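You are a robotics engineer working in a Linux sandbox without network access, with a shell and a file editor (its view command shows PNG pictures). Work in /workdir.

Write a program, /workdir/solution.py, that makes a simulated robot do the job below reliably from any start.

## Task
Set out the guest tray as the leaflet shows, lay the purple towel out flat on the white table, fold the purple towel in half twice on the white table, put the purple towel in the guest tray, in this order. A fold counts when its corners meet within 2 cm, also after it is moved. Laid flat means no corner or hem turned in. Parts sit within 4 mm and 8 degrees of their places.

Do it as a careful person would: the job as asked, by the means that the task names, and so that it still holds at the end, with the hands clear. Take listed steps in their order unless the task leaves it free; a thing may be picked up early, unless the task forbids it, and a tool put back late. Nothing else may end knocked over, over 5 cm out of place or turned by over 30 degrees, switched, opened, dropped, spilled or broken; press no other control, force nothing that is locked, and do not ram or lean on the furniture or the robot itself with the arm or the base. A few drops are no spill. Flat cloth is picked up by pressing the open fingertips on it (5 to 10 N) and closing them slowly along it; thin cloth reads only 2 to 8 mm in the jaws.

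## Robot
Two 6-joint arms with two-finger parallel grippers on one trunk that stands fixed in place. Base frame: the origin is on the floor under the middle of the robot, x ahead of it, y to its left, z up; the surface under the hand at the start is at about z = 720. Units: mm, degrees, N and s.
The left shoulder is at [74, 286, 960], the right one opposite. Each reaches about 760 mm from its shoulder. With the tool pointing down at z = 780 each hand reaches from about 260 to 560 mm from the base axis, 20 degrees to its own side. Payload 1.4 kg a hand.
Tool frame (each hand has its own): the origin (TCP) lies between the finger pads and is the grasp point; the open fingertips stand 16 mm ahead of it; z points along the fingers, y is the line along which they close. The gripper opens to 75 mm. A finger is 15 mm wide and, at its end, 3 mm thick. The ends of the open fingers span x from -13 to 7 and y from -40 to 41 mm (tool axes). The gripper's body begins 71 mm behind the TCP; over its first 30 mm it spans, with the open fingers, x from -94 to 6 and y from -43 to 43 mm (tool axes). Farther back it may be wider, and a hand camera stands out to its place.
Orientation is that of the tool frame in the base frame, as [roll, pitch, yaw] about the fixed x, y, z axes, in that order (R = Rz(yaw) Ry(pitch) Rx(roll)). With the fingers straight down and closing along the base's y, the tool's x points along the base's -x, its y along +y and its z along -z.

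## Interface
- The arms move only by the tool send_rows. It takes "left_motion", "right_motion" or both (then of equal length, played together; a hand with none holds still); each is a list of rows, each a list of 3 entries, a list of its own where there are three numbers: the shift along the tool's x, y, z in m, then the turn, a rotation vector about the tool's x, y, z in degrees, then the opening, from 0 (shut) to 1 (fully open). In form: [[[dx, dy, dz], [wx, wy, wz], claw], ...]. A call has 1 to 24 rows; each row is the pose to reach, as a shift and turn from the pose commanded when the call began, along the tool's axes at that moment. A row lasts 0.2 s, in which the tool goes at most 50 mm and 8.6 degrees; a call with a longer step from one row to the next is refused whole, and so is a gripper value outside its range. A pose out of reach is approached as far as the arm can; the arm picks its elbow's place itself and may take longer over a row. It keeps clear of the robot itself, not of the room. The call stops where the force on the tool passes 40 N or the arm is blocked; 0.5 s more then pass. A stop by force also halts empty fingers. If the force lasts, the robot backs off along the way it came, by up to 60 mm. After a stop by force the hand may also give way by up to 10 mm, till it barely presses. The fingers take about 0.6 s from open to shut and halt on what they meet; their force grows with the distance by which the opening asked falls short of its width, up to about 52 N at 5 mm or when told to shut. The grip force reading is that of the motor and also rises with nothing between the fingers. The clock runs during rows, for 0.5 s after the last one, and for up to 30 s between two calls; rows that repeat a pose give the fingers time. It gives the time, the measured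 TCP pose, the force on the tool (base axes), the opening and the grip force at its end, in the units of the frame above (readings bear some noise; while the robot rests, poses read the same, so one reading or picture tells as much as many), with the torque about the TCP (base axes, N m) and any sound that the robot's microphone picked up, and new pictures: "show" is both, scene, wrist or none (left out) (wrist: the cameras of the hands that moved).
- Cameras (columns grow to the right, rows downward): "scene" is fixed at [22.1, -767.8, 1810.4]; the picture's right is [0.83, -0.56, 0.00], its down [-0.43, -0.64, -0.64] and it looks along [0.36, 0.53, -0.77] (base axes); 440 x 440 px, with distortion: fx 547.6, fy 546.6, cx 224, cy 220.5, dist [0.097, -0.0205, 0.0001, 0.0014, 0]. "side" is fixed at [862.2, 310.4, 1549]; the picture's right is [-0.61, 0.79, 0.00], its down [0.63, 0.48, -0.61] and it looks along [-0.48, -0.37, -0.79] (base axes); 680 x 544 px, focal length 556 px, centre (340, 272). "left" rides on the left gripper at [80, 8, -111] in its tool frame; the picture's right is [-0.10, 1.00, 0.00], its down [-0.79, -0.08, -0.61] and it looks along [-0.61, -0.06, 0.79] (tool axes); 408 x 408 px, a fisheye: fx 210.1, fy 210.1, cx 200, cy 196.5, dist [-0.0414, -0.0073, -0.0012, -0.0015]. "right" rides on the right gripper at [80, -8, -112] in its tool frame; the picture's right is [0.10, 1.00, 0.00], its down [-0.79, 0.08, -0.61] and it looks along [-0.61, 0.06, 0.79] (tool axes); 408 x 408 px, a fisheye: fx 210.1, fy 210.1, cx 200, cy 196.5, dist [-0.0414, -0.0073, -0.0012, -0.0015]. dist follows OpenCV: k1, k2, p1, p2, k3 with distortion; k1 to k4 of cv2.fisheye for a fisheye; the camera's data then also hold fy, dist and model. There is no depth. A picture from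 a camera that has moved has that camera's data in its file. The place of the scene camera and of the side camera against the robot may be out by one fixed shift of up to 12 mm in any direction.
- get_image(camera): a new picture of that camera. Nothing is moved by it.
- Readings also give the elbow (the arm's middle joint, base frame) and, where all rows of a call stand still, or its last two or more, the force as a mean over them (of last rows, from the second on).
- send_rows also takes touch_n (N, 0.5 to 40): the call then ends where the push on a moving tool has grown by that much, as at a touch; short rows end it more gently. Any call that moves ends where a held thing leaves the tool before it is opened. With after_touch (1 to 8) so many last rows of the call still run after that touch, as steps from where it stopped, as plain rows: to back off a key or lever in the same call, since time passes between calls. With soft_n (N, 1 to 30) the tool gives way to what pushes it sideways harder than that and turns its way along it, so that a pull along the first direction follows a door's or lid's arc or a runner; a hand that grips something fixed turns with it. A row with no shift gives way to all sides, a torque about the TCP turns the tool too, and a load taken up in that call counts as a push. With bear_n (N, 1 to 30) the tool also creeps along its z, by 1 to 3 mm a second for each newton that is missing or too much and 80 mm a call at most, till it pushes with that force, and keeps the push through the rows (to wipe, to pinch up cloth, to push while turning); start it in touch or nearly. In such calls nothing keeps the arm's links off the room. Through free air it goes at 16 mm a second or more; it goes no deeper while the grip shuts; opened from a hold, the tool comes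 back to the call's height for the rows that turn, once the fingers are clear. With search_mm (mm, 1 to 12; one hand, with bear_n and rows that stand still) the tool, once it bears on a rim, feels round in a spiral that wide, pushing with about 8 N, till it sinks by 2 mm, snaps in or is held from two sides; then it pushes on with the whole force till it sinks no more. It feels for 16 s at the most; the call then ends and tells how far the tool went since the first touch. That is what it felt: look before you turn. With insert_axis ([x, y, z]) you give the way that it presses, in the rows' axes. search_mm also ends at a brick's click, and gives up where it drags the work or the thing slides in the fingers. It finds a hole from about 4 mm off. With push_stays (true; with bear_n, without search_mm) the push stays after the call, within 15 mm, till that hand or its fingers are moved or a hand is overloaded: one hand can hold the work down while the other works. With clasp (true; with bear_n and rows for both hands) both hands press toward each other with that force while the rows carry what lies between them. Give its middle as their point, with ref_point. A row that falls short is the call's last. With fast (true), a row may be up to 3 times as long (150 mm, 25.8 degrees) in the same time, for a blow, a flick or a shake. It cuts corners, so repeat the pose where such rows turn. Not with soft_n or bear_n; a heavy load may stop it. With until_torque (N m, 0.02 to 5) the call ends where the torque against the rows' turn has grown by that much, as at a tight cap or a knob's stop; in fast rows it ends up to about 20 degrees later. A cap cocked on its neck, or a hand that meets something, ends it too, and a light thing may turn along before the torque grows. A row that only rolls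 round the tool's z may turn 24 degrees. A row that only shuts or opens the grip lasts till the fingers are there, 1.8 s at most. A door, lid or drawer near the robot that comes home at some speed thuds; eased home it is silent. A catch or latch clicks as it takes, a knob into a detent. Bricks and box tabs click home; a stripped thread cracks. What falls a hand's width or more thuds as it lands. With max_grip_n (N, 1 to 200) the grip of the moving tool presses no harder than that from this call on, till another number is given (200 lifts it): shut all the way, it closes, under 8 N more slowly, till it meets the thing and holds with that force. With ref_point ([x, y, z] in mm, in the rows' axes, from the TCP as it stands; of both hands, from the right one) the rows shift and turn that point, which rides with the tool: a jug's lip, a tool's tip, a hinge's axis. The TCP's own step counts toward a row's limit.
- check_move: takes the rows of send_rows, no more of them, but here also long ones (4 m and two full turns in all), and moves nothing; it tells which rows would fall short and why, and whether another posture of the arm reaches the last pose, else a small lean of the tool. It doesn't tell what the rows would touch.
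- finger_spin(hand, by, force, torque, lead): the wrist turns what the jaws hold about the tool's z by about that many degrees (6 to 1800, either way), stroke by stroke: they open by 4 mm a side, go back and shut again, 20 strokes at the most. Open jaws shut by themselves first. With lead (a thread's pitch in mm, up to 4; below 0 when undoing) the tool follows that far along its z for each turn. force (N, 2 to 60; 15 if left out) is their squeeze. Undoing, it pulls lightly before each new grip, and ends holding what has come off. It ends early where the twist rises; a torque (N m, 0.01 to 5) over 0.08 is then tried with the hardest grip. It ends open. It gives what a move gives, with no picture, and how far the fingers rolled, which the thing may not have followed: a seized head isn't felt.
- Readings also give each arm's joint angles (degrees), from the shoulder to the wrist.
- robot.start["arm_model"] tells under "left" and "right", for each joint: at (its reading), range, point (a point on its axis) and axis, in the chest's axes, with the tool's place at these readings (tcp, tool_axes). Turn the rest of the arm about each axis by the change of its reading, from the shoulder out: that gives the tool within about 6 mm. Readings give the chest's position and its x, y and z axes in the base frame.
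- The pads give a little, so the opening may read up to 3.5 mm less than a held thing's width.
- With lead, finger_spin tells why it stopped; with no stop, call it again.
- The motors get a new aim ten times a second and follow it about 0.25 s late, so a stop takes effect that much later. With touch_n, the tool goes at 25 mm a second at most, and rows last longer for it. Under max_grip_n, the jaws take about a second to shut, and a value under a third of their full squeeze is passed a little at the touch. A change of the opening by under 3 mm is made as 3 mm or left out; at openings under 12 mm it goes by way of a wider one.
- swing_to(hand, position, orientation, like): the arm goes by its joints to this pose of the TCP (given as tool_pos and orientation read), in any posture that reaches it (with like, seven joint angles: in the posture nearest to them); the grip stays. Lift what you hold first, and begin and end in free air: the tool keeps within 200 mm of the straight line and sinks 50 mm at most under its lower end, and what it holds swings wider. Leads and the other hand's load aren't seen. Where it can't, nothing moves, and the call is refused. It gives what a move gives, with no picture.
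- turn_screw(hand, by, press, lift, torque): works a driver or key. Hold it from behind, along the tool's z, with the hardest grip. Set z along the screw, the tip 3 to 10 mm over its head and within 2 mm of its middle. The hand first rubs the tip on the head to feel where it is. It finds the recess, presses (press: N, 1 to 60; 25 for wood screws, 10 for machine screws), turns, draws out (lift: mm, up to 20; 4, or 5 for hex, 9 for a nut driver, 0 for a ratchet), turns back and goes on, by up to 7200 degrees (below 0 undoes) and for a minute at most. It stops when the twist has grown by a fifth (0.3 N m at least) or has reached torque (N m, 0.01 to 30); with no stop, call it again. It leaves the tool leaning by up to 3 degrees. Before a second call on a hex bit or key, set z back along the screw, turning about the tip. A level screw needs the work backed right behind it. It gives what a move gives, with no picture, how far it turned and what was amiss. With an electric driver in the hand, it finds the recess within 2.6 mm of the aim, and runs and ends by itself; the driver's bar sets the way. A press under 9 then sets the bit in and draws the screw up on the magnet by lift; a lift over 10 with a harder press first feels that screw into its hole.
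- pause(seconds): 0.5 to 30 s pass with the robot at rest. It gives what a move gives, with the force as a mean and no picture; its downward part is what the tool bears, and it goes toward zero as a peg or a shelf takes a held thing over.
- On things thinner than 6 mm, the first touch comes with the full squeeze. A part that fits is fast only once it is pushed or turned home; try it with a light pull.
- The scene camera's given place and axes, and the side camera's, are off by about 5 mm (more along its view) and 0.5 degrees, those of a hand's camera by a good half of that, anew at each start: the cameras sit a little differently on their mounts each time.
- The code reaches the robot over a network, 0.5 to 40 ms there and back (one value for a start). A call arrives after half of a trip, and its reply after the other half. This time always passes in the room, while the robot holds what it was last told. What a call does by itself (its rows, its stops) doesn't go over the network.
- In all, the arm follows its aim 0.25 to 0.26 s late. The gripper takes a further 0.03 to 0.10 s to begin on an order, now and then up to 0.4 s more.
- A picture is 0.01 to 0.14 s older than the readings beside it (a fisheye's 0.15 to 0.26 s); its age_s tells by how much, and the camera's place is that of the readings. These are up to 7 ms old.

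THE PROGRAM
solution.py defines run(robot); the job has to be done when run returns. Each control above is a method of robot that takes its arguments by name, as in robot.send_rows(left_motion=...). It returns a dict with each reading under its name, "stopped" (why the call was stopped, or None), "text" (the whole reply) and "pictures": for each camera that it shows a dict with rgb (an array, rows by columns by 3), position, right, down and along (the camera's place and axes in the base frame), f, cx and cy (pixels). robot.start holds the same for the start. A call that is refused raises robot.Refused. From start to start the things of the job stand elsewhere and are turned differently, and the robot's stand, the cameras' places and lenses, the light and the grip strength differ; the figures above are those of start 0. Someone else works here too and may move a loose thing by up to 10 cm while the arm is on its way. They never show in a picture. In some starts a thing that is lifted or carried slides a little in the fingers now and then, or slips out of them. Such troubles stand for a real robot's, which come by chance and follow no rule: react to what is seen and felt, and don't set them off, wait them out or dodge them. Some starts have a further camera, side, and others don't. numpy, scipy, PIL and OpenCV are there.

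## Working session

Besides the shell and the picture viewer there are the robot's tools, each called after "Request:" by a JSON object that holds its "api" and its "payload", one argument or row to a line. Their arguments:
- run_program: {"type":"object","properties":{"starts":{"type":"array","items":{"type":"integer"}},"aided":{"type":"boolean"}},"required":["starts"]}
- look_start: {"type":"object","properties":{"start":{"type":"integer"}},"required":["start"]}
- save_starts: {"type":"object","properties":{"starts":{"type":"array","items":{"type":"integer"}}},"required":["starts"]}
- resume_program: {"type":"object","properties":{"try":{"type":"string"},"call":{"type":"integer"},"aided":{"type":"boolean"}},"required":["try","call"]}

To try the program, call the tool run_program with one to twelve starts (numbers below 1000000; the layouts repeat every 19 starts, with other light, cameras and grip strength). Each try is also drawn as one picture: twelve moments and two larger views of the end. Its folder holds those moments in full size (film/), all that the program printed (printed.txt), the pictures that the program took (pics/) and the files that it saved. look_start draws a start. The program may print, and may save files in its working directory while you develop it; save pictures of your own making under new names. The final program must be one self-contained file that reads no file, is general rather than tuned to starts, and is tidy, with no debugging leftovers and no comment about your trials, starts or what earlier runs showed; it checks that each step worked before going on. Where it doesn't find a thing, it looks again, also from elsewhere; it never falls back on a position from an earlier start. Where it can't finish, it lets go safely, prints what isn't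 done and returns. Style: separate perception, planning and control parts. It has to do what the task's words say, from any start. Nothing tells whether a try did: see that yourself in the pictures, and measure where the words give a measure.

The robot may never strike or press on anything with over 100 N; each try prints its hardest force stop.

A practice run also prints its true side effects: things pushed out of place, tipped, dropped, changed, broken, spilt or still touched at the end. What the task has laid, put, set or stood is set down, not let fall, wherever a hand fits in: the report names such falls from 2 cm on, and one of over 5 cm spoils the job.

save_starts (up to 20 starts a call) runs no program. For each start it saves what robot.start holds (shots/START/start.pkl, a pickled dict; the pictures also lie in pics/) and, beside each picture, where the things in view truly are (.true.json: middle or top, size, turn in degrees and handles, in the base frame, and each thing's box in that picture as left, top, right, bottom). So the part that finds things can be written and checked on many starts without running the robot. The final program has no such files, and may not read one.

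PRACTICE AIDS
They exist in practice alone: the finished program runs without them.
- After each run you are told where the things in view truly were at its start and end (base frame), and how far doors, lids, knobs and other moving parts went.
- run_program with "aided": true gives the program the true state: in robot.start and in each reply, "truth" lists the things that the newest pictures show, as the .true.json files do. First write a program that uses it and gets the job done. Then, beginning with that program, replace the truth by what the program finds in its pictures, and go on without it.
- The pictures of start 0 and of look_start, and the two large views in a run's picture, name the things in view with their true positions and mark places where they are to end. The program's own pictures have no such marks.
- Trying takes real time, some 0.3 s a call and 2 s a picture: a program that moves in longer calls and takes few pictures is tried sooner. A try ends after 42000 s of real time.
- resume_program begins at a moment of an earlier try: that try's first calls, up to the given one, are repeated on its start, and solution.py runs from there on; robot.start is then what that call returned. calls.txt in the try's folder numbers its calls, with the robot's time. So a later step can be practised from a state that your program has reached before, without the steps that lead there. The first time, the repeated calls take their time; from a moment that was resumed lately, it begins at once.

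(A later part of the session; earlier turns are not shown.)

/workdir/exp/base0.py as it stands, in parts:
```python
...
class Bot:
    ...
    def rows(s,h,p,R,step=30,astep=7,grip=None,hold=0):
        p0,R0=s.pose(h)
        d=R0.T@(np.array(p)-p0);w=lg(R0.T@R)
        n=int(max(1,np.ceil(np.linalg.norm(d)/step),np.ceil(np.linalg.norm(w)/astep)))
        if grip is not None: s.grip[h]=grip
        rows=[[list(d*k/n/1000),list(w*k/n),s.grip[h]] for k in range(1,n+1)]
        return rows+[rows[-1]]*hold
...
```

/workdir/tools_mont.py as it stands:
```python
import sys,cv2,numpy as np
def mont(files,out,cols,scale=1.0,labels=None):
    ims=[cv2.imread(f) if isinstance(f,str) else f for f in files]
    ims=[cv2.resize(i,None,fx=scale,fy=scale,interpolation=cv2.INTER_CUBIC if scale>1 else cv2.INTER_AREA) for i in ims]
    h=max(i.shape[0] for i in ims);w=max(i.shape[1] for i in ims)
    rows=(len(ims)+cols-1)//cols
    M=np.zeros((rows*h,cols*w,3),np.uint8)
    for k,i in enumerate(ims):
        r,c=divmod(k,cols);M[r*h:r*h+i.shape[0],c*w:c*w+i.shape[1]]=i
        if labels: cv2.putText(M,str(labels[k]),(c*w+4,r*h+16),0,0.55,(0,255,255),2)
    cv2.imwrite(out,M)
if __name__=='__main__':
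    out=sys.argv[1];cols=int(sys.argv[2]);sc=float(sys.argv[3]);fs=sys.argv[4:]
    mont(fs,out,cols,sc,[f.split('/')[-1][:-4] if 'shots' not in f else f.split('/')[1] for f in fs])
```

Request:
{"api": "run_program", "payload": {
  "starts": [19,21,22,23,24,25,26,27,28,29,32,35],
  "aided": true
}}

```text
start 19: the program ran to its end; ended at 183 s after 127 calls; force stops 0; side effects: none; picture: runs/032_start19/film.png
truly, at the start (base frame, mm): small shampoo bottle middle [465.0, -385.0, 770.0], turned -83.0 degrees; small conditioner bottle middle [530.0, -315.0, 770.0], turned -84.0 degrees; small body wash bottle middle [530.0, -385.0, 770.0], turned -97.0 degrees; small lotion bottle middle [465.0, -315.0, 770.0], turned -97.0 degrees; china soap dish middle [375.0, -323.0, 736.0], turned -88.0 degrees; guest soap middle [290.0, -395.0, 739.0], turned -92.0 degrees; cotton pad jar middle [387.0, -403.0, 756.0], turned -90.0 degrees; wooden jar lid middle [278.0, -320.0, 737.0], turned -88.0 degrees; purple towel middle [584.0, 277.0, 733.0], its own corners [[713.0, 147.0, 727.0], [669.0, 414.0, 723.0], [427.0, 391.0, 725.0], [495.0, 143.0, 723.0]], 53% lying open; white table top [615.0, -260.0, 720.0], turned -90.0 degrees; guest tray top [405.0, -55.0, 734.0], turned -90.0 degrees; green work board middle [395.0, -190.0, 724.0], turned -90.0 degrees; bamboo guest tray middle [405.0, -112.0, 741.0], turned -90.0 degrees; guest tray leaflet middle [755.0, -262.0, 853.0], turned -97.0 degrees
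truly, at the end (base frame, mm): small shampoo bottle middle [465.0, -385.0, 770.0], turned -83.0 degrees; small conditioner bottle middle [530.0, -315.0, 770.0], turned -84.0 degrees; small body wash bottle middle [530.0, -385.0, 770.0], turned -97.0 degrees; small lotion bottle middle [465.0, -315.0, 770.0], turned -97.0 degrees; china soap dish middle [375.0, -323.0, 736.0], turned -88.0 degrees; guest soap middle [290.0, -395.0, 739.0], turned -92.0 degrees; cotton pad jar middle [387.0, -403.0, 756.0], turned -90.0 degrees; wooden jar lid middle [278.0, -320.0, 737.0], turned -88.0 degrees; purple towel middle [394.0, -48.0, 754.0], its own corners [[305.0, -103.0, 759.0], [294.0, -88.0, 737.0], [300.0, -96.0, 742.0], [297.0, -100.0, 748.0]], 21% lying open; white table top [615.0, -260.0, 720.0], turned -90.0 degrees; guest tray top [405.0, -55.0, 734.0], turned -90.0 degrees; bamboo guest tray middle [405.0, -112.0, 741.0], turned -90.0 degrees; green work board middle [395.0, -190.0, 724.0], turned -90.0 degrees; guest tray leaflet middle [755.0, -262.0, 853.0], turned -97.0 degrees

start 21: the program ran to its end; ended at 212 s after 146 calls; force stops 0; side effects: none; picture: runs/032_start21/film.png
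truly, at the start (base frame, mm): small shampoo bottle middle [415.0, -435.0, 770.0], turned -83.0 degrees; small conditioner bottle middle [488.0, -356.0, 770.0], turned -94.0 degrees; small body wash bottle middle [480.0, -435.0, 770.0], turned -97.0 degrees; small lotion bottle middle [415.0, -365.0, 770.0], turned -97.0 degrees; china soap dish middle [325.0, -373.0, 736.0], turned -88.0 degrees; guest soap middle [240.0, -445.0, 739.0], turned -92.0 degrees; cotton pad jar middle [354.0, -460.0, 756.0], turned -68.0 degrees; wooden jar lid middle [228.0, -370.0, 737.0], turned -88.0 degrees; purple towel middle [569.0, 234.0, 733.0], its own corners [[618.0, 57.0, 727.0], [711.0, 312.0, 723.0], [489.0, 411.0, 725.0], [426.0, 160.0, 723.0]], 54% lying open; white table top [565.0, -310.0, 720.0], turned -90.0 degrees; guest tray top [355.0, -105.0, 734.0], turned -90.0 degrees; bamboo guest tray middle [355.0, -162.0, 741.0], turned -90.0 degrees; green work board middle [345.0, -240.0, 724.0], turned -90.0 degrees
truly, at the end (base frame, mm): small shampoo bottle middle [415.0, -435.0, 770.0], turned -83.0 degrees; small conditioner bottle middle [488.0, -356.0, 770.0], turned -94.0 degrees; small body wash bottle middle [480.0, -435.0, 770.0], turned -97.0 degrees; small lotion bottle middle [415.0, -365.0, 770.0], turned -97.0 degrees; china soap dish middle [325.0, -373.0, 736.0], turned -88.0 degrees; guest soap middle [240.0, -445.0, 739.0], turned -92.0 degrees; cotton pad jar middle [354.0, -460.0, 756.0], turned -68.0 degrees; wooden jar lid middle [228.0, -370.0, 737.0], turned -88.0 degrees; purple towel middle [355.0, -101.0, 753.0], its own corners [[273.0, -168.0, 763.0], [275.0, -174.0, 737.0], [276.0, -172.0, 743.0], [276.0, -169.0, 748.0]],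 22% lying open; white table top [565.0, -310.0, 720.0], turned -90.0 degrees; guest tray top [355.0, -105.0, 734.0], turned -90.0 degrees; bamboo guest tray middle [355.0, -162.0, 741.0], turned -90.0 degrees; green work board middle [345.0, -240.0, 724.0], turned -90.0 degrees; guest tray leaflet middle [666.0, -341.0, 853.0], turned -91.0 degrees

start 22: the program ran to its end; ended at 208 s after 143 calls; force stops 0; side effects: none; picture: runs/032_start22/film.png
truly, at the start (base frame, mm): small shampoo bottle middle [415.0, -535.0, 770.0], turned -83.0 degrees; small conditioner bottle middle [472.0, -473.0, 770.0], turned -117.0 degrees; small body wash bottle middle [494.0, -548.0, 770.0], turned 58.0 degrees; small lotion bottle middle [415.0, -465.0, 770.0], turned -97.0 degrees; china soap dish middle [325.0, -473.0, 736.0], turned -88.0 degrees; guest soap middle [240.0, -545.0, 739.0], turned -92.0 degrees; cotton pad jar middle [308.0, -548.0, 756.0], turned 90.0 degrees; wooden jar lid middle [228.0, -470.0, 737.0], turned -88.0 degrees; purple towel middle [564.0, 101.0, 733.0], its own corners [[630.0, -70.0, 727.0], [697.0, 193.0, 723.0], [466.0, 270.0, 725.0], [429.0, 14.0, 723.0]], 54% lying open; white table top [565.0, -410.0, 720.0], turned -90.0 degrees; guest tray top [355.0, -205.0, 734.0], turned -90.0 degrees; green work board middle [345.0, -340.0, 724.0], turned -90.0 degrees; bamboo guest tray middle [355.0, -262.0, 741.0], turned -90.0 degrees; guest tray leaflet middle [680.0, -424.0, 853.0], turned -94.0 degrees
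truly, at the end (base frame, mm): small shampoo bottle middle [415.0, -535.0, 770.0], turned -83.0 degrees; small conditioner bottle middle [472.0, -473.0, 770.0], turned -117.0 degrees; small body wash bottle middle [494.0, -548.0, 770.0], turned 58.0 degrees; small lotion bottle middle [415.0, -465.0, 770.0], turned -97.0 degrees; china soap dish middle [325.0, -473.0, 736.0], turned -88.0 degrees; guest soap middle [240.0, -545.0, 739.0], turned -92.0 degrees; cotton pad jar middle [308.0, -548.0, 756.0], turned 90.0 degrees; wooden jar lid middle [228.0, -470.0, 737.0], turned -88.0 degrees; purple towel middle [352.0, -212.0, 750.0], its own corners [[250.0, -268.0, 756.0], [261.0, -283.0, 737.0], [261.0, -280.0, 743.0], [252.0, -263.0, 748.0]], 25% lying open; white table top [565.0, -410.0, 720.0], turned -90.0 degrees; guest tray top [355.0, -205.0, 734.0], turned -90.0 degrees; bamboo guest tray middle [355.0, -262.0, 741.0], turned -90.0 degrees; green work board middle [345.0, -340.0, 724.0], turned -90.0 degrees; guest tray leaflet middle [680.0, -424.0, 853.0], turned -94.0 degrees

start 23: the program ran to its end; ended at 200 s after 140 calls; force stops 0; side effects: none; picture: runs/032_start23/film.png
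truly, at the start (base frame, mm): small shampoo bottle middle [416.0, -413.0, 770.0], turned -79.0 degrees; small conditioner bottle middle [493.0, -369.0, 770.0], turned -118.0 degrees; small body wash bottle middle [480.0, -435.0, 770.0], turned -97.0 degrees; small lotion bottle middle [415.0, -365.0, 770.0], turned -97.0 degrees; china soap dish middle [325.0, -373.0, 736.0], turned -88.0 degrees; guest soap middle [240.0, -445.0, 739.0], turned -92.0 degrees; cotton pad jar middle [337.0, -453.0, 756.0], turned -90.0 degrees; wooden jar lid middle [228.0, -370.0, 737.0], turned -88.0 degrees; purple towel middle [539.0, 226.0, 733.0], its own corners [[567.0, 45.0, 727.0], [689.0, 288.0, 723.0], [479.0, 411.0, 725.0], [389.0, 170.0, 723.0]], 54% lying open; white table top [565.0, -310.0, 720.0], turned -90.0 degrees; guest tray top [355.0, -105.0, 734.0], turned -90.0 degrees; bamboo guest tray middle [355.0, -162.0, 741.0], turned -90.0 degrees; green work board middle [345.0, -240.0, 724.0], turned -90.0 degrees
truly, at the end (base frame, mm): small shampoo bottle middle [416.0, -413.0, 770.0], turned -79.0 degrees; small conditioner bottle middle [493.0, -369.0, 770.0], turned -118.0 degrees; small body wash bottle middle [480.0, -435.0, 770.0], turned -97.0 degrees; small lotion bottle middle [415.0, -365.0, 770.0], turned -97.0 degrees; china soap dish middle [325.0, -373.0, 736.0], turned -88.0 degrees; guest soap middle [240.0, -445.0, 739.0], turned -92.0 degrees; cotton pad jar middle [337.0, -453.0, 756.0], turned -90.0 degrees; wooden jar lid middle [228.0, -370.0, 737.0], turned -88.0 degrees; purple towel middle [339.0, -97.0, 752.0], its own corners [[245.0, -156.0, 758.0], [239.0, -145.0, 737.0], [242.0, -153.0, 742.0], [238.0, -153.0, 748.0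]], 22% lying open; white table top [565.0, -310.0, 720.0], turned -90.0 degrees; guest tray top [355.0, -105.0, 734.0], turned -90.0 degrees; bamboo guest tray middle [355.0, -162.0, 741.0], turned -90.0 degrees; green work board middle [345.0, -240.0, 724.0], turned -90.0 degrees; guest tray leaflet middle [692.0, -210.0, 853.0], turned -85.0 degrees

start 24: the program ran to its end; ended at 230 s after 159 calls; force stops 0; side effects: none; picture: runs/032_start24/film.png
truly, at the start (base frame, mm): small shampoo bottle middle [412.0, -472.0, 770.0], turned -106.0 degrees; small conditioner bottle middle [480.0, -415.0, 770.0], turned -84.0 degrees; small body wash bottle middle [480.0, -485.0, 770.0], turned -97.0 degrees; small lotion bottle middle [415.0, -415.0, 770.0], turned -97.0 degrees; china soap dish middle [325.0, -423.0, 736.0], turned -88.0 degrees; guest soap middle [240.0, -495.0, 739.0], turned -92.0 degrees; cotton pad jar middle [337.0, -503.0, 756.0], turned -90.0 degrees; wooden jar lid middle [228.0, -420.0, 737.0], turned -88.0 degrees; purple towel middle [529.0, 171.0, 733.0], its own corners [[549.0, -11.0, 727.0], [681.0, 226.0, 723.0], [477.0, 358.0, 725.0], [376.0, 121.0, 723.0]], 54% lying open; white table top [565.0, -360.0, 720.0], turned -90.0 degrees; guest tray top [355.0, -155.0, 734.0], turned -90.0 degrees; bamboo guest tray middle [355.0, -212.0, 741.0], turned -90.0 degrees; green work board middle [345.0, -290.0, 724.0], turned -90.0 degrees
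truly, at the end (base frame, mm): small shampoo bottle middle [412.0, -472.0, 770.0], turned -106.0 degrees; small conditioner bottle middle [480.0, -415.0, 770.0], turned -84.0 degrees; small body wash bottle middle [480.0, -485.0, 770.0], turned -97.0 degrees; small lotion bottle middle [415.0, -415.0, 770.0], turned -97.0 degrees; china soap dish middle [325.0, -423.0, 736.0], turned -88.0 degrees; guest soap middle [240.0, -495.0, 739.0], turned -92.0 degrees; cotton pad jar middle [337.0, -503.0, 756.0], turned -90.0 degrees; wooden jar lid middle [228.0, -420.0, 737.0], turned -88.0 degrees; purple towel middle [317.0, -155.0, 749.0], its own corners [[215.0, -217.0, 773.0], [213.0, -171.0, 762.0], [226.0, -209.0, 759.0], [216.0, -210.0, 768.0]], 25% lying open; white table top [565.0, -360.0, 720.0], turned -90.0 degrees; guest tray top [355.0, -155.0, 734.0], turned -90.0 degrees; bamboo guest tray middle [355.0, -212.0, 741.0], turned -90.0 degrees; green work board middle [345.0, -290.0, 724.0], turned -90.0 degrees; guest tray leaflet middle [673.0, -268.0, 853.0], turned -99.0 degrees

start 25: the program ran to its end; ended at 206 s after 145 calls; force stops 0; side effects: none; picture: runs/032_start25/film.png
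truly, at the start (base frame, mm): small shampoo bottle middle [419.0, -410.0, 770.0], turned 89.0 degrees; small conditioner bottle middle [480.0, -365.0, 770.0], turned -84.0 degrees; small body wash bottle middle [480.0, -435.0, 770.0], turned -97.0 degrees; small lotion bottle middle [415.0, -365.0, 770.0], turned -97.0 degrees; china soap dish middle [325.0, -373.0, 736.0], turned -88.0 degrees; guest soap middle [240.0, -445.0, 739.0], turned -92.0 degrees; cotton pad jar middle [352.0, -469.0, 756.0], turned -21.0 degrees; wooden jar lid middle [228.0, -370.0, 737.0], turned -88.0 degrees; purple towel middle [524.0, 222.0, 733.0], its own corners [[579.0, 47.0, 727.0], [663.0, 305.0, 723.0], [437.0, 396.0, 725.0], [384.0, 144.0, 723.0]], 54% lying open; white table top [565.0, -310.0, 720.0], turned -90.0 degrees; guest tray top [355.0, -105.0, 734.0], turned -90.0 degrees; bamboo guest tray middle [355.0, -162.0, 741.0], turned -90.0 degrees; green work board middle [345.0, -240.0, 724.0], turned -90.0 degrees
truly, at the end (base frame, mm): small shampoo bottle middle [419.0, -410.0, 770.0], turned 89.0 degrees; small conditioner bottle middle [480.0, -365.0, 770.0], turned -84.0 degrees; small body wash bottle middle [480.0, -435.0, 770.0], turned -97.0 degrees; small lotion bottle middle [415.0, -365.0, 770.0], turned -97.0 degrees; china soap dish middle [325.0, -373.0, 736.0], turned -88.0 degrees; guest soap middle [240.0, -445.0, 739.0], turned -92.0 degrees; cotton pad jar middle [352.0, -469.0, 756.0], turned -21.0 degrees; wooden jar lid middle [228.0, -370.0, 737.0], turned -88.0 degrees; purple towel middle [351.0, -108.0, 751.0], its own corners [[261.0, -176.0, 758.0], [250.0, -162.0, 737.0], [261.0, -170.0, 743.0], [261.0, -170.0, 749.0]],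 23% lying open; white table top [565.0, -310.0, 720.0], turned -90.0 degrees; guest tray top [355.0, -105.0, 734.0], turned -90.0 degrees; bamboo guest tray middle [355.0, -162.0, 741.0], turned -90.0 degrees; green work board middle [345.0, -240.0, 724.0], turned -90.0 degrees; guest tray leaflet middle [678.0, -303.0, 853.0], turned -97.0 degrees

start 26: the program ran to its end; ended at 211 s after 152 calls; force stops 0; side effects: none; picture: runs/032_start26/film.png
truly, at the start (base frame, mm): small shampoo bottle middle [402.0, -365.0, 770.0], turned -173.0 degrees; small conditioner bottle middle [480.0, -265.0, 770.0], turned -84.0 degrees; small body wash bottle middle [480.0, -335.0, 770.0], turned -97.0 degrees; small lotion bottle middle [415.0, -265.0, 770.0], turned -97.0 degrees; china soap dish middle [325.0, -273.0, 736.0], turned -88.0 degrees; guest soap middle [240.0, -345.0, 739.0], turned -92.0 degrees; cotton pad jar middle [337.0, -353.0, 756.0], turned -90.0 degrees; wooden jar lid middle [228.0, -270.0, 737.0], turned -88.0 degrees; purple towel middle [464.0, 329.0, 733.0], its own corners [[498.0, 149.0, 727.0], [612.0, 396.0, 723.0], [398.0, 512.0, 725.0], [316.0, 268.0, 723.0]], 54% lying open; white table top [565.0, -210.0, 720.0], turned -90.0 degrees; guest tray top [355.0, -5.0, 734.0], turned -90.0 degrees; bamboo guest tray middle [355.0, -62.0, 741.0], turned -90.0 degrees; green work board middle [345.0, -140.0, 724.0], turned -90.0 degrees; guest tray leaflet middle [671.0, -221.0, 853.0], turned -104.0 degrees
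truly, at the end (base frame, mm): small shampoo bottle middle [402.0, -365.0, 770.0], turned -173.0 degrees; small conditioner bottle middle [480.0, -265.0, 770.0], turned -84.0 degrees; small body wash bottle middle [480.0, -335.0, 770.0], turned -97.0 degrees; small lotion bottle middle [415.0, -265.0, 770.0], turned -97.0 degrees; china soap dish middle [325.0, -273.0, 736.0], turned -88.0 degrees; guest soap middle [240.0, -345.0, 739.0], turned -92.0 degrees; cotton pad jar middle [337.0, -353.0, 756.0], turned -90.0 degrees; wooden jar lid middle [228.0, -270.0, 737.0], turned -88.0 degrees; purple towel middle [348.0, 0.0, 753.0], its own corners [[265.0, -72.0, 758.0], [240.0, -39.0, 737.0], [252.0, -48.0, 742.0], [252.0, -52.0, 750.0]], 23% lying open; white table top [565.0, -210.0, 720.0], turned -90.0 degrees; guest tray top [355.0, -5.0, 734.0], turned -90.0 degrees; bamboo guest tray middle [355.0, -62.0, 741.0], turned -90.0 degrees; green work board middle [345.0, -140.0, 724.0], turned -90.0 degrees; guest tray leaflet middle [671.0, -221.0, 853.0], turned -104.0 degrees

start 27: the program ran to its end; ended at 195 s after 138 calls; force stops 0; side effects: none; picture: runs/032_start27/film.png
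truly, at the start (base frame, mm): small shampoo bottle middle [415.0, -435.0, 770.0], turned -83.0 degrees; small conditioner bottle middle [480.0, -365.0, 770.0], turned -84.0 degrees; small body wash bottle middle [480.0, -435.0, 770.0], turned -97.0 degrees; small lotion bottle middle [415.0, -365.0, 770.0], turned -97.0 degrees; china soap dish middle [325.0, -373.0, 736.0], turned -88.0 degrees; guest soap middle [266.0, -464.0, 739.0], turned 86.0 degrees; cotton pad jar middle [337.0, -453.0, 756.0], turned -90.0 degrees; wooden jar lid middle [228.0, -370.0, 737.0], turned -88.0 degrees; purple towel middle [510.0, 218.0, 733.0], its own corners [[566.0, 43.0, 727.0], [649.0, 301.0, 723.0], [423.0, 392.0, 725.0], [370.0, 139.0, 723.0]], 54% lying open; white table top [565.0, -310.0, 720.0], turned -90.0 degrees; guest tray top [355.0, -105.0, 734.0], turned -90.0 degrees; green work board middle [345.0, -240.0, 724.0], turned -90.0 degrees; bamboo guest tray middle [355.0, -162.0, 741.0], turned -90.0 degrees; guest tray leaflet middle [675.0, -307.0, 853.0], turned -103.0 degrees
truly, at the end (base frame, mm): small shampoo bottle middle [415.0, -435.0, 770.0], turned -83.0 degrees; small conditioner bottle middle [480.0, -365.0, 770.0], turned -84.0 degrees; small body wash bottle middle [480.0, -435.0, 770.0], turned -97.0 degrees; small lotion bottle middle [415.0, -365.0, 770.0], turned -97.0 degrees; china soap dish middle [325.0, -373.0, 736.0], turned -88.0 degrees; guest soap middle [266.0, -464.0, 739.0], turned 86.0 degrees; cotton pad jar middle [337.0, -453.0, 756.0], turned -90.0 degrees; wooden jar lid middle [228.0, -370.0, 737.0], turned -88.0 degrees; purple towel middle [348.0, -100.0, 752.0], its own corners [[262.0, -173.0, 757.0],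 [265.0, -170.0, 737.0], [266.0, -172.0, 743.0], [264.0, -161.0, 749.0]], 22% lying open; white table top [565.0, -310.0, 720.0], turned -90.0 degrees; guest tray top [355.0, -105.0, 734.0], turned -90.0 degrees; bamboo guest tray middle [355.0, -162.0, 741.0], turned -90.0 degrees; green work board middle [345.0, -240.0, 724.0], turned -90.0 degrees; guest tray leaflet middle [675.0, -307.0, 853.0], turned -103.0 degrees

start 28: the program ran to its end; ended at 229 s after 159 calls; force stops 0; side effects: none; picture: runs/032_start28/film.png
truly, at the start (base frame, mm): small shampoo bottle middle [515.0, -335.0, 770.0], turned -83.0 degrees; small conditioner bottle middle [580.0, -265.0, 770.0], turned -84.0 degrees; small body wash bottle middle [580.0, -335.0, 770.0], turned -97.0 degrees; small lotion bottle middle [515.0, -265.0, 770.0], turned -97.0 degrees; china soap dish middle [425.0, -273.0, 736.0], turned -88.0 degrees; guest soap middle [367.0, -366.0, 739.0], turned 102.0 degrees; cotton pad jar middle [437.0, -353.0, 756.0], turned -90.0 degrees; wooden jar lid middle [328.0, -270.0, 737.0], turned -88.0 degrees; purple towel middle [586.0, 359.0, 733.0], its own corners [[662.0, 192.0, 727.0], [714.0, 458.0, 723.0], [479.0, 522.0, 725.0], [456.0, 265.0, 723.0]], 54% lying open; white table top [665.0, -210.0, 720.0], turned -90.0 degrees; guest tray top [455.0, -5.0, 734.0], turned -90.0 degrees; bamboo guest tray middle [455.0, -62.0, 741.0], turned -90.0 degrees; green work board middle [445.0, -140.0, 724.0], turned -90.0 degrees
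truly, at the end (base frame, mm): small shampoo bottle middle [515.0, -335.0, 770.0], turned -83.0 degrees; small conditioner bottle middle [580.0, -265.0, 770.0], turned -84.0 degrees; small body wash bottle middle [580.0, -335.0, 770.0], turned -97.0 degrees; small lotion bottle middle [515.0, -265.0, 770.0], turned -97.0 degrees; china soap dish middle [425.0, -273.0, 736.0], turned -88.0 degrees; guest soap middle [367.0, -366.0, 739.0], turned 102.0 degrees; cotton pad jar middle [437.0, -353.0, 756.0], turned -90.0 degrees; wooden jar lid middle [328.0, -270.0, 737.0], turned -88.0 degrees; purple towel middle [436.0, -10.0, 750.0], its own corners [[334.0, -67.0, 759.0], [334.0, -62.0, 737.0], [335.0, -67.0, 742.0], [335.0, -64.0, 750.0]], 24% lying open; white table top [665.0, -210.0, 720.0], turned -90.0 degrees; guest tray top [455.0, -5.0, 734.0], turned -90.0 degrees; bamboo guest tray middle [455.0, -62.0, 741.0], turned -90.0 degrees; green work board middle [445.0, -140.0, 724.0], turned -90.0 degrees; guest tray leaflet middle [742.0, -105.0, 853.0], turned -89.0 degrees

start 29: the program ran to its end; ended at 194 s after 137 calls; force stops 0; side effects: none; picture: runs/032_start29/film.png
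truly, at the start (base frame, mm): small shampoo bottle middle [421.0, -505.0, 770.0], turned -33.0 degrees; small conditioner bottle middle [480.0, -415.0, 770.0], turned -84.0 degrees; small body wash bottle middle [480.0, -485.0, 770.0], turned -97.0 degrees; small lotion bottle middle [415.0, -415.0, 770.0], turned -97.0 degrees; china soap dish middle [325.0, -423.0, 736.0], turned -88.0 degrees; guest soap middle [240.0, -495.0, 739.0], turned -92.0 degrees; cotton pad jar middle [337.0, -503.0, 756.0], turned -90.0 degrees; wooden jar lid middle [228.0, -420.0, 737.0], turned -88.0 degrees; purple towel middle [490.0, 188.0, 733.0], its own corners [[517.0, 7.0, 727.0], [640.0, 249.0, 723.0], [431.0, 374.0, 725.0], [339.0, 132.0, 723.0]], 54% lying open; white table top [565.0, -360.0, 720.0], turned -90.0 degrees; guest tray top [355.0, -155.0, 734.0], turned -90.0 degrees; bamboo guest tray middle [355.0, -212.0, 741.0], turned -90.0 degrees; green work board middle [345.0, -290.0, 724.0], turned -90.0 degrees; guest tray leaflet middle [639.0, -300.0, 853.0], turned -88.0 degrees
truly, at the end (base frame, mm): small shampoo bottle middle [421.0, -505.0, 770.0], turned -33.0 degrees; small conditioner bottle middle [480.0, -415.0, 770.0], turned -84.0 degrees; small body wash bottle middle [480.0, -485.0, 770.0], turned -97.0 degrees; small lotion bottle middle [415.0, -415.0, 770.0], turned -97.0 degrees; china soap dish middle [325.0, -423.0, 736.0], turned -88.0 degrees; guest soap middle [240.0, -495.0, 739.0], turned -92.0 degrees; cotton pad jar middle [337.0, -503.0, 756.0], turned -90.0 degrees; wooden jar lid middle [228.0, -420.0, 737.0], turned -88.0 degrees; purple towel middle [349.0, -155.0, 752.0], its own corners [[254.0, -215.0, 760.0],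 [263.0, -221.0, 737.0], [264.0, -220.0, 743.0], [257.0, -214.0, 749.0]], 22% lying open; white table top [565.0, -360.0, 720.0], turned -90.0 degrees; guest tray top [355.0, -155.0, 734.0], turned -90.0 degrees; bamboo guest tray middle [355.0, -212.0, 741.0], turned -90.0 degrees; green work board middle [345.0, -290.0, 724.0], turned -90.0 degrees; guest tray leaflet middle [639.0, -300.0, 853.0], turned -88.0 degrees

start 32: the program ran to its end; ended at 195 s after 135 calls; force stops 0; side effects: none; picture: runs/032_start32/film.png
truly, at the start (base frame, mm): small shampoo bottle middle [415.0, -435.0, 770.0], turned -83.0 degrees; small conditioner bottle middle [480.0, -365.0, 770.0], turned -84.0 degrees; small body wash bottle middle [486.0, -448.0, 770.0], turned 113.0 degrees; small lotion bottle middle [415.0, -365.0, 770.0], turned -97.0 degrees; china soap dish middle [325.0, -373.0, 736.0], turned -88.0 degrees; guest soap middle [240.0, -445.0, 739.0], turned -92.0 degrees; cotton pad jar middle [337.0, -453.0, 756.0], turned -90.0 degrees; wooden jar lid middle [228.0, -370.0, 737.0], turned -88.0 degrees; purple towel middle [470.0, 229.0, 733.0], its own corners [[501.0, 48.0, 727.0], [619.0, 293.0, 723.0], [407.0, 413.0, 725.0], [321.0, 170.0, 723.0]], 54% lying open; white table top [565.0, -310.0, 720.0], turned -90.0 degrees; guest tray top [355.0, -105.0, 734.0], turned -90.0 degrees; bamboo guest tray middle [355.0, -162.0, 741.0], turned -90.0 degrees; green work board middle [345.0, -240.0, 724.0], turned -90.0 degrees; guest tray leaflet middle [685.0, -329.0, 853.0], turned -79.0 degrees
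truly, at the end (base frame, mm): small shampoo bottle middle [415.0, -435.0, 770.0], turned -83.0 degrees; small conditioner bottle middle [480.0, -365.0, 770.0], turned -84.0 degrees; small body wash bottle middle [486.0, -448.0, 770.0], turned 113.0 degrees; small lotion bottle middle [415.0, -365.0, 770.0], turned -97.0 degrees; china soap dish middle [325.0, -373.0, 736.0], turned -88.0 degrees; guest soap middle [240.0, -445.0, 739.0], turned -92.0 degrees; cotton pad jar middle [337.0, -453.0, 756.0], turned -90.0 degrees; wooden jar lid middle [228.0, -370.0, 737.0], turned -88.0 degrees; purple towel middle [356.0, -106.0, 751.0], its own corners [[262.0, -167.0, 759.0], [271.0, -175.0, 737.0], [270.0, -175.0, 743.0], [266.0, -167.0, 748.0]], 22% lying open; white table top [565.0, -310.0, 720.0], turned -90.0 degrees; guest tray top [355.0, -105.0, 734.0], turned -90.0 degrees; bamboo guest tray middle [355.0, -162.0, 741.0], turned -90.0 degrees; green work board middle [345.0, -240.0, 724.0], turned -90.0 degrees; guest tray leaflet middle [685.0, -329.0, 853.0], turned -79.0 degrees

start 35: the program ran to its end; ended at 193 s after 136 calls; force stops 0; side effects: none; picture: runs/032_start35/film.png
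truly, at the start (base frame, mm): small shampoo bottle middle [415.0, -335.0, 770.0], turned -83.0 degrees; small conditioner bottle middle [494.0, -282.0, 770.0], turned -4.0 degrees; small body wash bottle middle [480.0, -335.0, 770.0], turned -97.0 degrees; small lotion bottle middle [415.0, -265.0, 770.0], turned -97.0 degrees; china soap dish middle [325.0, -273.0, 736.0], turned -88.0 degrees; guest soap middle [240.0, -345.0, 739.0], turned -92.0 degrees; cotton pad jar middle [337.0, -353.0, 756.0], turned -90.0 degrees; wooden jar lid middle [228.0, -270.0, 737.0], turned -88.0 degrees; purple towel middle [537.0, 313.0, 733.0], its own corners [[638.0, 160.0, 727.0], [647.0, 431.0, 723.0], [405.0, 456.0, 725.0], [424.0, 199.0, 723.0]], 55% lying open; white table top [565.0, -210.0, 720.0], turned -90.0 degrees; guest tray top [355.0, -5.0, 734.0], turned -90.0 degrees; green work board middle [345.0, -140.0, 724.0], turned -90.0 degrees; bamboo guest tray middle [355.0, -62.0, 741.0], turned -90.0 degrees; guest tray leaflet middle [700.0, -156.0, 853.0], turned -93.0 degrees
truly, at the end (base frame, mm): small shampoo bottle middle [415.0, -335.0, 770.0], turned -83.0 degrees; small conditioner bottle middle [494.0, -282.0, 770.0], turned -4.0 degrees; small body wash bottle middle [480.0, -335.0, 770.0], turned -97.0 degrees; small lotion bottle middle [415.0, -265.0, 770.0], turned -97.0 degrees; china soap dish middle [325.0, -273.0, 736.0], turned -88.0 degrees; guest soap middle [240.0, -345.0, 739.0], turned -92.0 degrees; cotton pad jar middle [337.0, -353.0, 756.0], turned -90.0 degrees; wooden jar lid middle [228.0, -270.0, 737.0], turned -88.0 degrees; purple towel middle [350.0, 2.0, 752.0], its own corners [[264.0, -63.0, 757.0], [254.0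, -59.0, 737.0], [261.0, -63.0, 743.0], [262.0, -58.0, 750.0]], 22% lying open; white table top [565.0, -210.0, 720.0], turned -90.0 degrees; guest tray top [355.0, -5.0, 734.0], turned -90.0 degrees; bamboo guest tray middle [355.0, -62.0, 741.0], turned -90.0 degrees; green work board middle [345.0, -140.0, 724.0], turned -90.0 degrees; guest tray leaflet middle [700.0, -156.0, 853.0], turned -93.0 degrees
```

```bash
cd /workdir; python t45.py 032 FOLD2,END; grep -a CRASH runs/031_*/out.txt | cut -c1-20,200-; for f in runs/032_*/out.txt; do tail -1 $f | cut -c1-24; done | tr '\n' ' '
```

```text
(u hemward, v outward, z) bottom to top
(-1,) 19 w4.8/3.6 1:[7,-14,7|1,23,12] w8.8/8.8 F[9,-13,4|16,-9,9|15,-9,21]=18 w14.8 E[-6,8,5|-4,12,11|-12,15,22]=19
(-1,) 21 w4.2/2.8 1:[7,-18,5|-3,38,11] w6.7/7.8,7.3 F[7,-15,5|5,-13,11|2,-15,31]=17 w16.0 E[-1,-2,6|-1,-5,11|2,-6,26]=6
(-1,) 22 w3.6/2.8 1:[7,-18,4|-2,31,13] w8.4/8.0 F[7,-18,4|11,-22,10|10,-12,22]=25 w15.6 E[0,-3,6|9,-20,11|11,-15,19]=22
(-1,) 23 w7.2/3.1 1:[8,-18,4|0,25,13] w7.6/8.5 F[9,-14,5|20,-15,9|23,-16,16]=28 w14.8 E[-4,8,5|1,8,11|-6,11,21]=13
(-1,) 24 w7.7/2.6 1:[5,-16,8|2,29,13] w8.3/8.6 F[4,-10,6|17,-13,9|14,-13,19]=21 w13.4,12.5,10.2 E[-13,38,-3|-3,39,6|-2,46,11]=46
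(-1,) 25 w3.8/2.7 1:[7,-19,5|-4,27,13] w7.9/7.2 F[10,-17,5|10,-17,11|14,-13,22]=20 w15.9 E[-11,8,6|-11,8,12|-11,14,21]=18
(-1,) 26 w3.8/3.0 1:[8,-13,5|4,28,12] w5.9/11.1 F[8,-17,5|15,-25,11|12,-11,25]=29 w15.1 E[-12,9,6|-12,13,13|-26,32,22]=41
(-1,) 27 w3.8/2.9 1:[10,-19,4|-1,30,10] w8.6/8.0 F[10,-15,5|14,-26,11|17,-16,23]=30 w15.0 E[-1,2,6|1,-9,12|3,3,21]=12
(-1,) 28 w3.8/2.9 1:[10,-14,4|-3,25,8] w8.6/4.3,8.4 F[11,-11,5|14,-21,13|18,-14,23]=25 w13.4,16.3 E[-1,5,5|-1,2,13|0,5,22]=5
(-1,) 29 w6.1/2.7 1:[10,-21,5|-1,31,13] w8.2/7.3 F[10,-22,5|12,-20,11|13,-13,26]=24 w16.4 E[-1,-1,6|6,-7,12|9,-6,23]=11
(-1,) 32 w7.1/2.9 1:[8,-17,4|-3,34,11] w8.0/8.4 F[8,-14,5|9,-13,10|11,-10,24]=16 w15.8 E[1,0,6|5,-8,11|9,-8,22]=12
(-1,) 35 w4.0/5.4 1:[7,-14,9|1,36,12] w7.6/7.6 F[8,-10,5|2,-10,12|1,-11,22]=13 w16.9 E[-7,4,6|-8,-1,13|-10,4,20]=11
runs/031_start1/out.
runs/031_start10/out
runs/031_start15/out
runs/031_start18/out
runs/031_start4/out.
runs/031_start6/out.
#125 t=182 w=1288 TOWEL  #144 t=210 w=1452 TOWEL  #141 t=206 w=1363 TOWEL  #138 t=198 w=1350 TOWEL  #157 t=228 w=1538 TOWEL  #143 t=204 w=1312 TOWEL  #150 t=209 w=1314 TOWEL  #136 t=194 w=1255 TOWEL  #157 t=227 w=1541 TOWEL  #135 t=192 w=1321 TOWEL  #133 t=193 w=1322 TOWEL  #134 t=192 w=1277 TOWEL  
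```

```bash
cd /workdir && cat t52.py; python t52.py 032; sed -n '/TOWEL FOLD2/,$p' runs/032_start26/out.txt | cut -c1-200
```

```text
import sys,re,glob,numpy as np
def f(D): return str(np.round(D).astype(int).tolist()).replace(' ','').replace('],[','|').replace('[[','[').replace(']]',']')
for fn in sorted(glob.glob(f'runs/{sys.argv[1]}_start*/out.txt')):
    T=open(fn).read();o=[fn.split('start')[1][:-8].rjust(2),re.search(r'variant (.*?) yb',T)[1][5:8]]
    for tag in ('held','over','down'):
        m=re.search(tag+r' (\[.*?\]) (\S+) .*TRUE (\[\[.*?\]\])',T);C=np.array(eval(m[3]),float)[[1,2,3,0]]-eval(m[1])
        C=np.c_[-C[:,1],C[:,0],C[:,2]] if tag=='held' else np.c_[-C[:,0],-C[:,1],C[:,2]]
        o.append(tag[0]+f(C))
    print(*o)
19  h[110,58,-14|118,44,-10|124,47,-4|120,47,9] o[-2,40,-141|6,48,-129|19,53,-125|33,71,-101] d[127,39,-27|120,46,-22|123,50,-16|119,54,-5]
21  h[102,74,-14|109,60,-9|107,60,-3|104,59,13] o[-3,72,-120|6,70,-114|15,70,-103|37,68,-97] d[103,73,-27|102,71,-21|103,69,-16|107,68,-1]
22  h[108,63,-16|114,45,-12|118,40,-6|117,50,5] o[3,87,-113|10,83,-109|20,80,-104|34,88,-95] d[93,89,-27|93,86,-21|104,72,-16|106,77,-7]
23  h[116,67,-13|124,53,-8|134,50,-4|133,50,4] o[-3,42,-150|8,51,-142|16,51,-141|33,62,-121] d[132,49,-26|129,57,-21|133,57,-15|128,61,-5]
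24  h[142,79,-9|145,69,-3|158,64,0|157,65,8] o[-10,10,-191|2,49,-173|16,50,-173|31,59,-162] d[158,23,-4|144,61,-6|155,63,1|155,70,5]
25  h[109,78,-13|117,60,-8|117,59,-2|121,62,10] o[-3,61,-145|6,71,-128|15,77,-117|35,75,-110] d[126,60,-26|114,68,-20|114,69,-14|115,75,-3]
26  h[116,65,-13|121,46,-8|127,37,-1|122,52,10] o[0,40,-149|10,51,-130|22,62,-122|35,83,-96] d[137,42,-25|125,51,-20|126,56,-12|112,76,-3]
27  h[111,71,-15|121,55,-10|124,43,-4|127,53,10] o[7,65,-133|20,66,-125|22,57,-120|34,81,-109] d[118,71,-30|117,73,-24|118,62,-18|121,75,-8]
28  h[119,72,-12|129,61,-7|132,50,1|137,56,9] o[2,58,-149|12,66,-142|23,60,-137|38,63,-128] d[132,61,-26|131,66,-21|131,63,-13|132,68,-4]
29  h[111,64,-16|119,41,-11|121,42,-5|122,49,10] o[4,73,-123|12,72,-115|24,76,-106|34,82,-99] d[109,70,-27|108,69,-21|115,63,-15|120,65,-5]
32  h[105,74,-12|113,60,-7|114,61,-1|116,63,11] o[3,79,-121|11,78,-114|19,83,-102|36,87,-95] d[106,74,-25|107,74,-20|112,68,-15|117,68,-3]
35  h[106,76,-15|113,66,-10|108,65,-2|106,65,4] o[-7,52,-143|5,57,-131|12,53,-123|35,70,-101] d[121,60,-26|114,64,-20|114,60,-13|112,66,-6]
#131 t=178 w=975 TOWEL FOLD2 [[463, 152, 748], [474, 164, 723], [457, 156, 728], [449, 149, 734]] sides [29 19 12 20] top 761.0 open 0.25
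#135 t=187 w=1000 touched [404,300,733] [0,-1,3] |
#136 t=188 w=1013 pressed [403,300,731] [0,0,6] |
#137 t=191 w=1060 pinched [401,280,731] [1,4,9] 15.1 |
#139 t=192 w=1078 held [402,277,736] 14.6 TRUE [[454,155,746],[467,161,723],[448,156,728],[439,150,735]] 0.19
#142 t=198 w=1175 over [199,2,945] 14.0 TRUE [[164,-81,849],[199,-38,796],[189,-49,815],[177,-60,823]] 0.08
#144 t=203 w=1237 down [370,1,762] 14.0 [-2,2,2] TRUE [[258,-75,759],[233,-41,737],[245,-50,742],[244,-55,750]] 0.19
#145 t=204 w=1257 touched [372,0,755] [-2,1,9] |
#146 t=205 w=1269 pressed [372,0,756] [-2,1,6] |
#147 t=207 w=1293 spread [398,1,750] [-2,1,5] |
#150 t=209 w=1314 TOWEL END [[266, -71, 759], [240, -39, 737], [252, -48, 743], [252, -52, 750]] sides [46 16  8 25] top 788.0 open 0.23
```

```bash
cd /workdir && cat dbg.py | head -60; ls runs/032_start26 runs/032_start26/film runs/032_start26/pics | tr '\n' ' '
```

```text
from lib import *
import pickle,glob
from tools_mont import mont
np.set_printoptions(precision=1,suppress=True,linewidth=220)
def logs(run):
    f=open(glob.glob(f'/workdir/runs/{run}/log.pkl')[0],'rb');out=[]
    while True:
        try: out.append(pickle.load(f))
        except Exception: return out
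class Done(Exception): pass
class Replay:
    Refused=Done
    def __init__(s,run): s.log=logs(run);s.start=s.log[0][2];s.n=0
    def __getattr__(s,name):
        def call(**kw):
            s.n+=1
            if s.n>=len(s.log) or s.log[s.n][0]!=name: raise Done(f'{s.n} {name}')
            return s.log[s.n][2]
        return call
def draw(view,points=None,sc=2,col=(0,255,255),im=None,px=None):
    if im is None: im=cv2.resize(np.clip(view.rgb[...,::-1],0,255).astype(np.uint8),None,fx=sc,fy=sc,interpolation=cv2.INTER_CUBIC)
    if points is not None: px=view.project(np.array(points))
    if px is not None:
        for u in px.reshape(-1,2): cv2.circle(im,(int((u[0]+.5)*sc),int((u[1]+.5)*sc)),1,col,-1)
    return im
def views(run):
    """[(n, side, View, true corners, hand pose)] of a run that began with begin()"""
    import os
    fn=f'/workdir/tmp/v_{run}.pkl';log=logs(run)
    rp=Replay(run);body=Body(rp);scene=Scene(body);truth={}
    def tr(res):
        for t in res.get('truth',[]): truth[t['name']]=t
    tr(log[0][2])
    if os.path.exists(fn): saved=pickle.load(open(fn,'rb'))
    else:
        if truth: scene.tray=on_floor(truth['bamboo guest tray']['centre']);scene.board=scene.tray@on_floor(BOARD_MIDDLE)
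        for n,(name,kw,res) in enumerate(log[:17]):
            if name=='get_image' and kw['camera'] in('left','right'):
                rp.n=n-1;scene.sight_tray(getattr(body,kw['camera']))
            elif n and 'clock' in res and 'left_tool_pos' in res: body.take(res)
        saved={a.side:(a.model.errors,a.mount.p,a.mount.R) for a in(body.left,body.right)};pickle.dump(saved,open(fn,'wb'))
    for a in(body.left,body.right): a.model.errors=saved[a.side][0];a.mount=Pose(*saved[a.side][1:])
    out=[]
    for n,(name,kw,res) in enumerate(log):
        tr(res)
        if 'left_joint angles' in res and name!='get_image': body.take(res)
        if n>8 and name=='get_image' and kw['camera'] in('left','right'):
            a=getattr(body,kw['camera']);rp.n=n-1
            out.append((n,a.side,a.picture(),np.array(truth['purple towel']['own_corners']) if truth else None,a.pose))
    return out
def topdown(v,x0,x1,y0,y1,z=724,res=1.0):
    X,Y=np.meshgrid(np.arange(x1,x0,-res),np.arange(y1,y0,-res),indexing='ij');px=v.project(np.stack([X,Y,X*0+z],-1))
    im=np.clip(sample(v.rgb,px),0,255)*(0.3+0.7*v.shows(px))[...,None]
    return np.ascontiguousarray(im[...,::-1].astype(np.uint8)),(lambda p:(int((y1-p[1])/res),int((x1-p[0])/res)))
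NAMES={'shampoo bottle':'small shampoo bottle','conditioner bottle':'small conditioner bottle','body wash bottle':'small body wash bottle','lotion bottle':'small lotion bottle','soap dish':'china soap dish','soap':'guest soap','jar':'cotton pad jar','lid':'wooden jar lid'}
def shots(run,tags=None,names=None):
    """views of a parts run with .tag .name .truth .n .tray"""
    log=logs(run);T=pickle.load(open(f'/workdir/runs/{run}/tags.pkl','rb'));out=[];W=[]
    for n,(tag,name,cp,cR,mp,mR,op,hp,hR,tray,truth) in T.items():
        if (tags and tag not in tags) or (names and name not in names): continue
runs/032_start26: calls.txt film film.png log.pkl out.txt pics printed.txt solution.py state131.pkl  runs/032_start26/film: 00_0s.png 01_20s.png 02_33s.png 03_51s.png 04_68s.png 05_82s.png 06_99s.png 07_115s.png 08_137s.png 09_163s.png 10_183s.png 11_211s.png  runs/032_start26/pics: 000_left.json 000_left.png 000_right.json 000_right.png 000_scene.json 000_scene.png 000_side.json 000_side.png 001_left.json 001_left.png 003_left.json 003_left.png 006_left.json 006_left.png 008_left.json 008_left.png 012_right.json 012_right.png 014_right.json 014_right.png 017_right.json 017_right.png 019_right.json 019_right.png 023_left.json 023_left.png 025_left.json 025_left.png 035_left.json 035_left.png 038_left.json 038_left.png 049_left.json 049_left.png 051_left.json 051_left.png 062_left.json 062_left.png 065_left.json 065_left.png 069_right.json 069_right.png 070_left.json 070_left.png 081_right.json 081_right.png 082_left.json 082_left.png 084_right.json 084_right.png 085_left.json 085_left.png 087_right.json 087_right.png 088_left.json 088_left.png 091_right.json 091_right.png 092_left.json 092_left.png 094_right.json 094_right.png 095_left.json 095_left.png 101_left.json 101_left.png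 111_left.json 111_left.png 113_left.json 113_left.png 124_left.json 124_left.png 127_left.json 127_left.png 130_right.json 130_right.png 131_left.json 131_left.png 142_right.json 142_right.png 143_left.json 143_left.png 145_right.json 145_right.png 146_left.json 146_left.png 149_right.json 149_right.png 150_left.json 150_left.png 156_left.json 156_left.png 165_left.json 165_left.png 169_left.json 169_left.png 171_left.json 171_left.png 178_left.json 178_left.png 180_left.json 180_left.png 
```

```bash
cd /workdir && cat > t90.py <<'E'
import sys,glob,cv2,numpy as np
run=sys.argv[1];rows=[]
for s in sys.argv[2].split(','):
    f=sorted(glob.glob(f'runs/{run}_start{s}/pics/*_left.png'))[-int(sys.argv[3]) if len(sys.argv)>3 else -5:]
    rows.append(np.hstack([cv2.resize(cv2.imread(x),(340,340),interpolation=cv2.INTER_AREA) for x in f]))
cv2.imwrite('tmp/m.png',np.vstack(rows))
E
python t90.py 032 21,32,26,19
```

```text
(no output)
```

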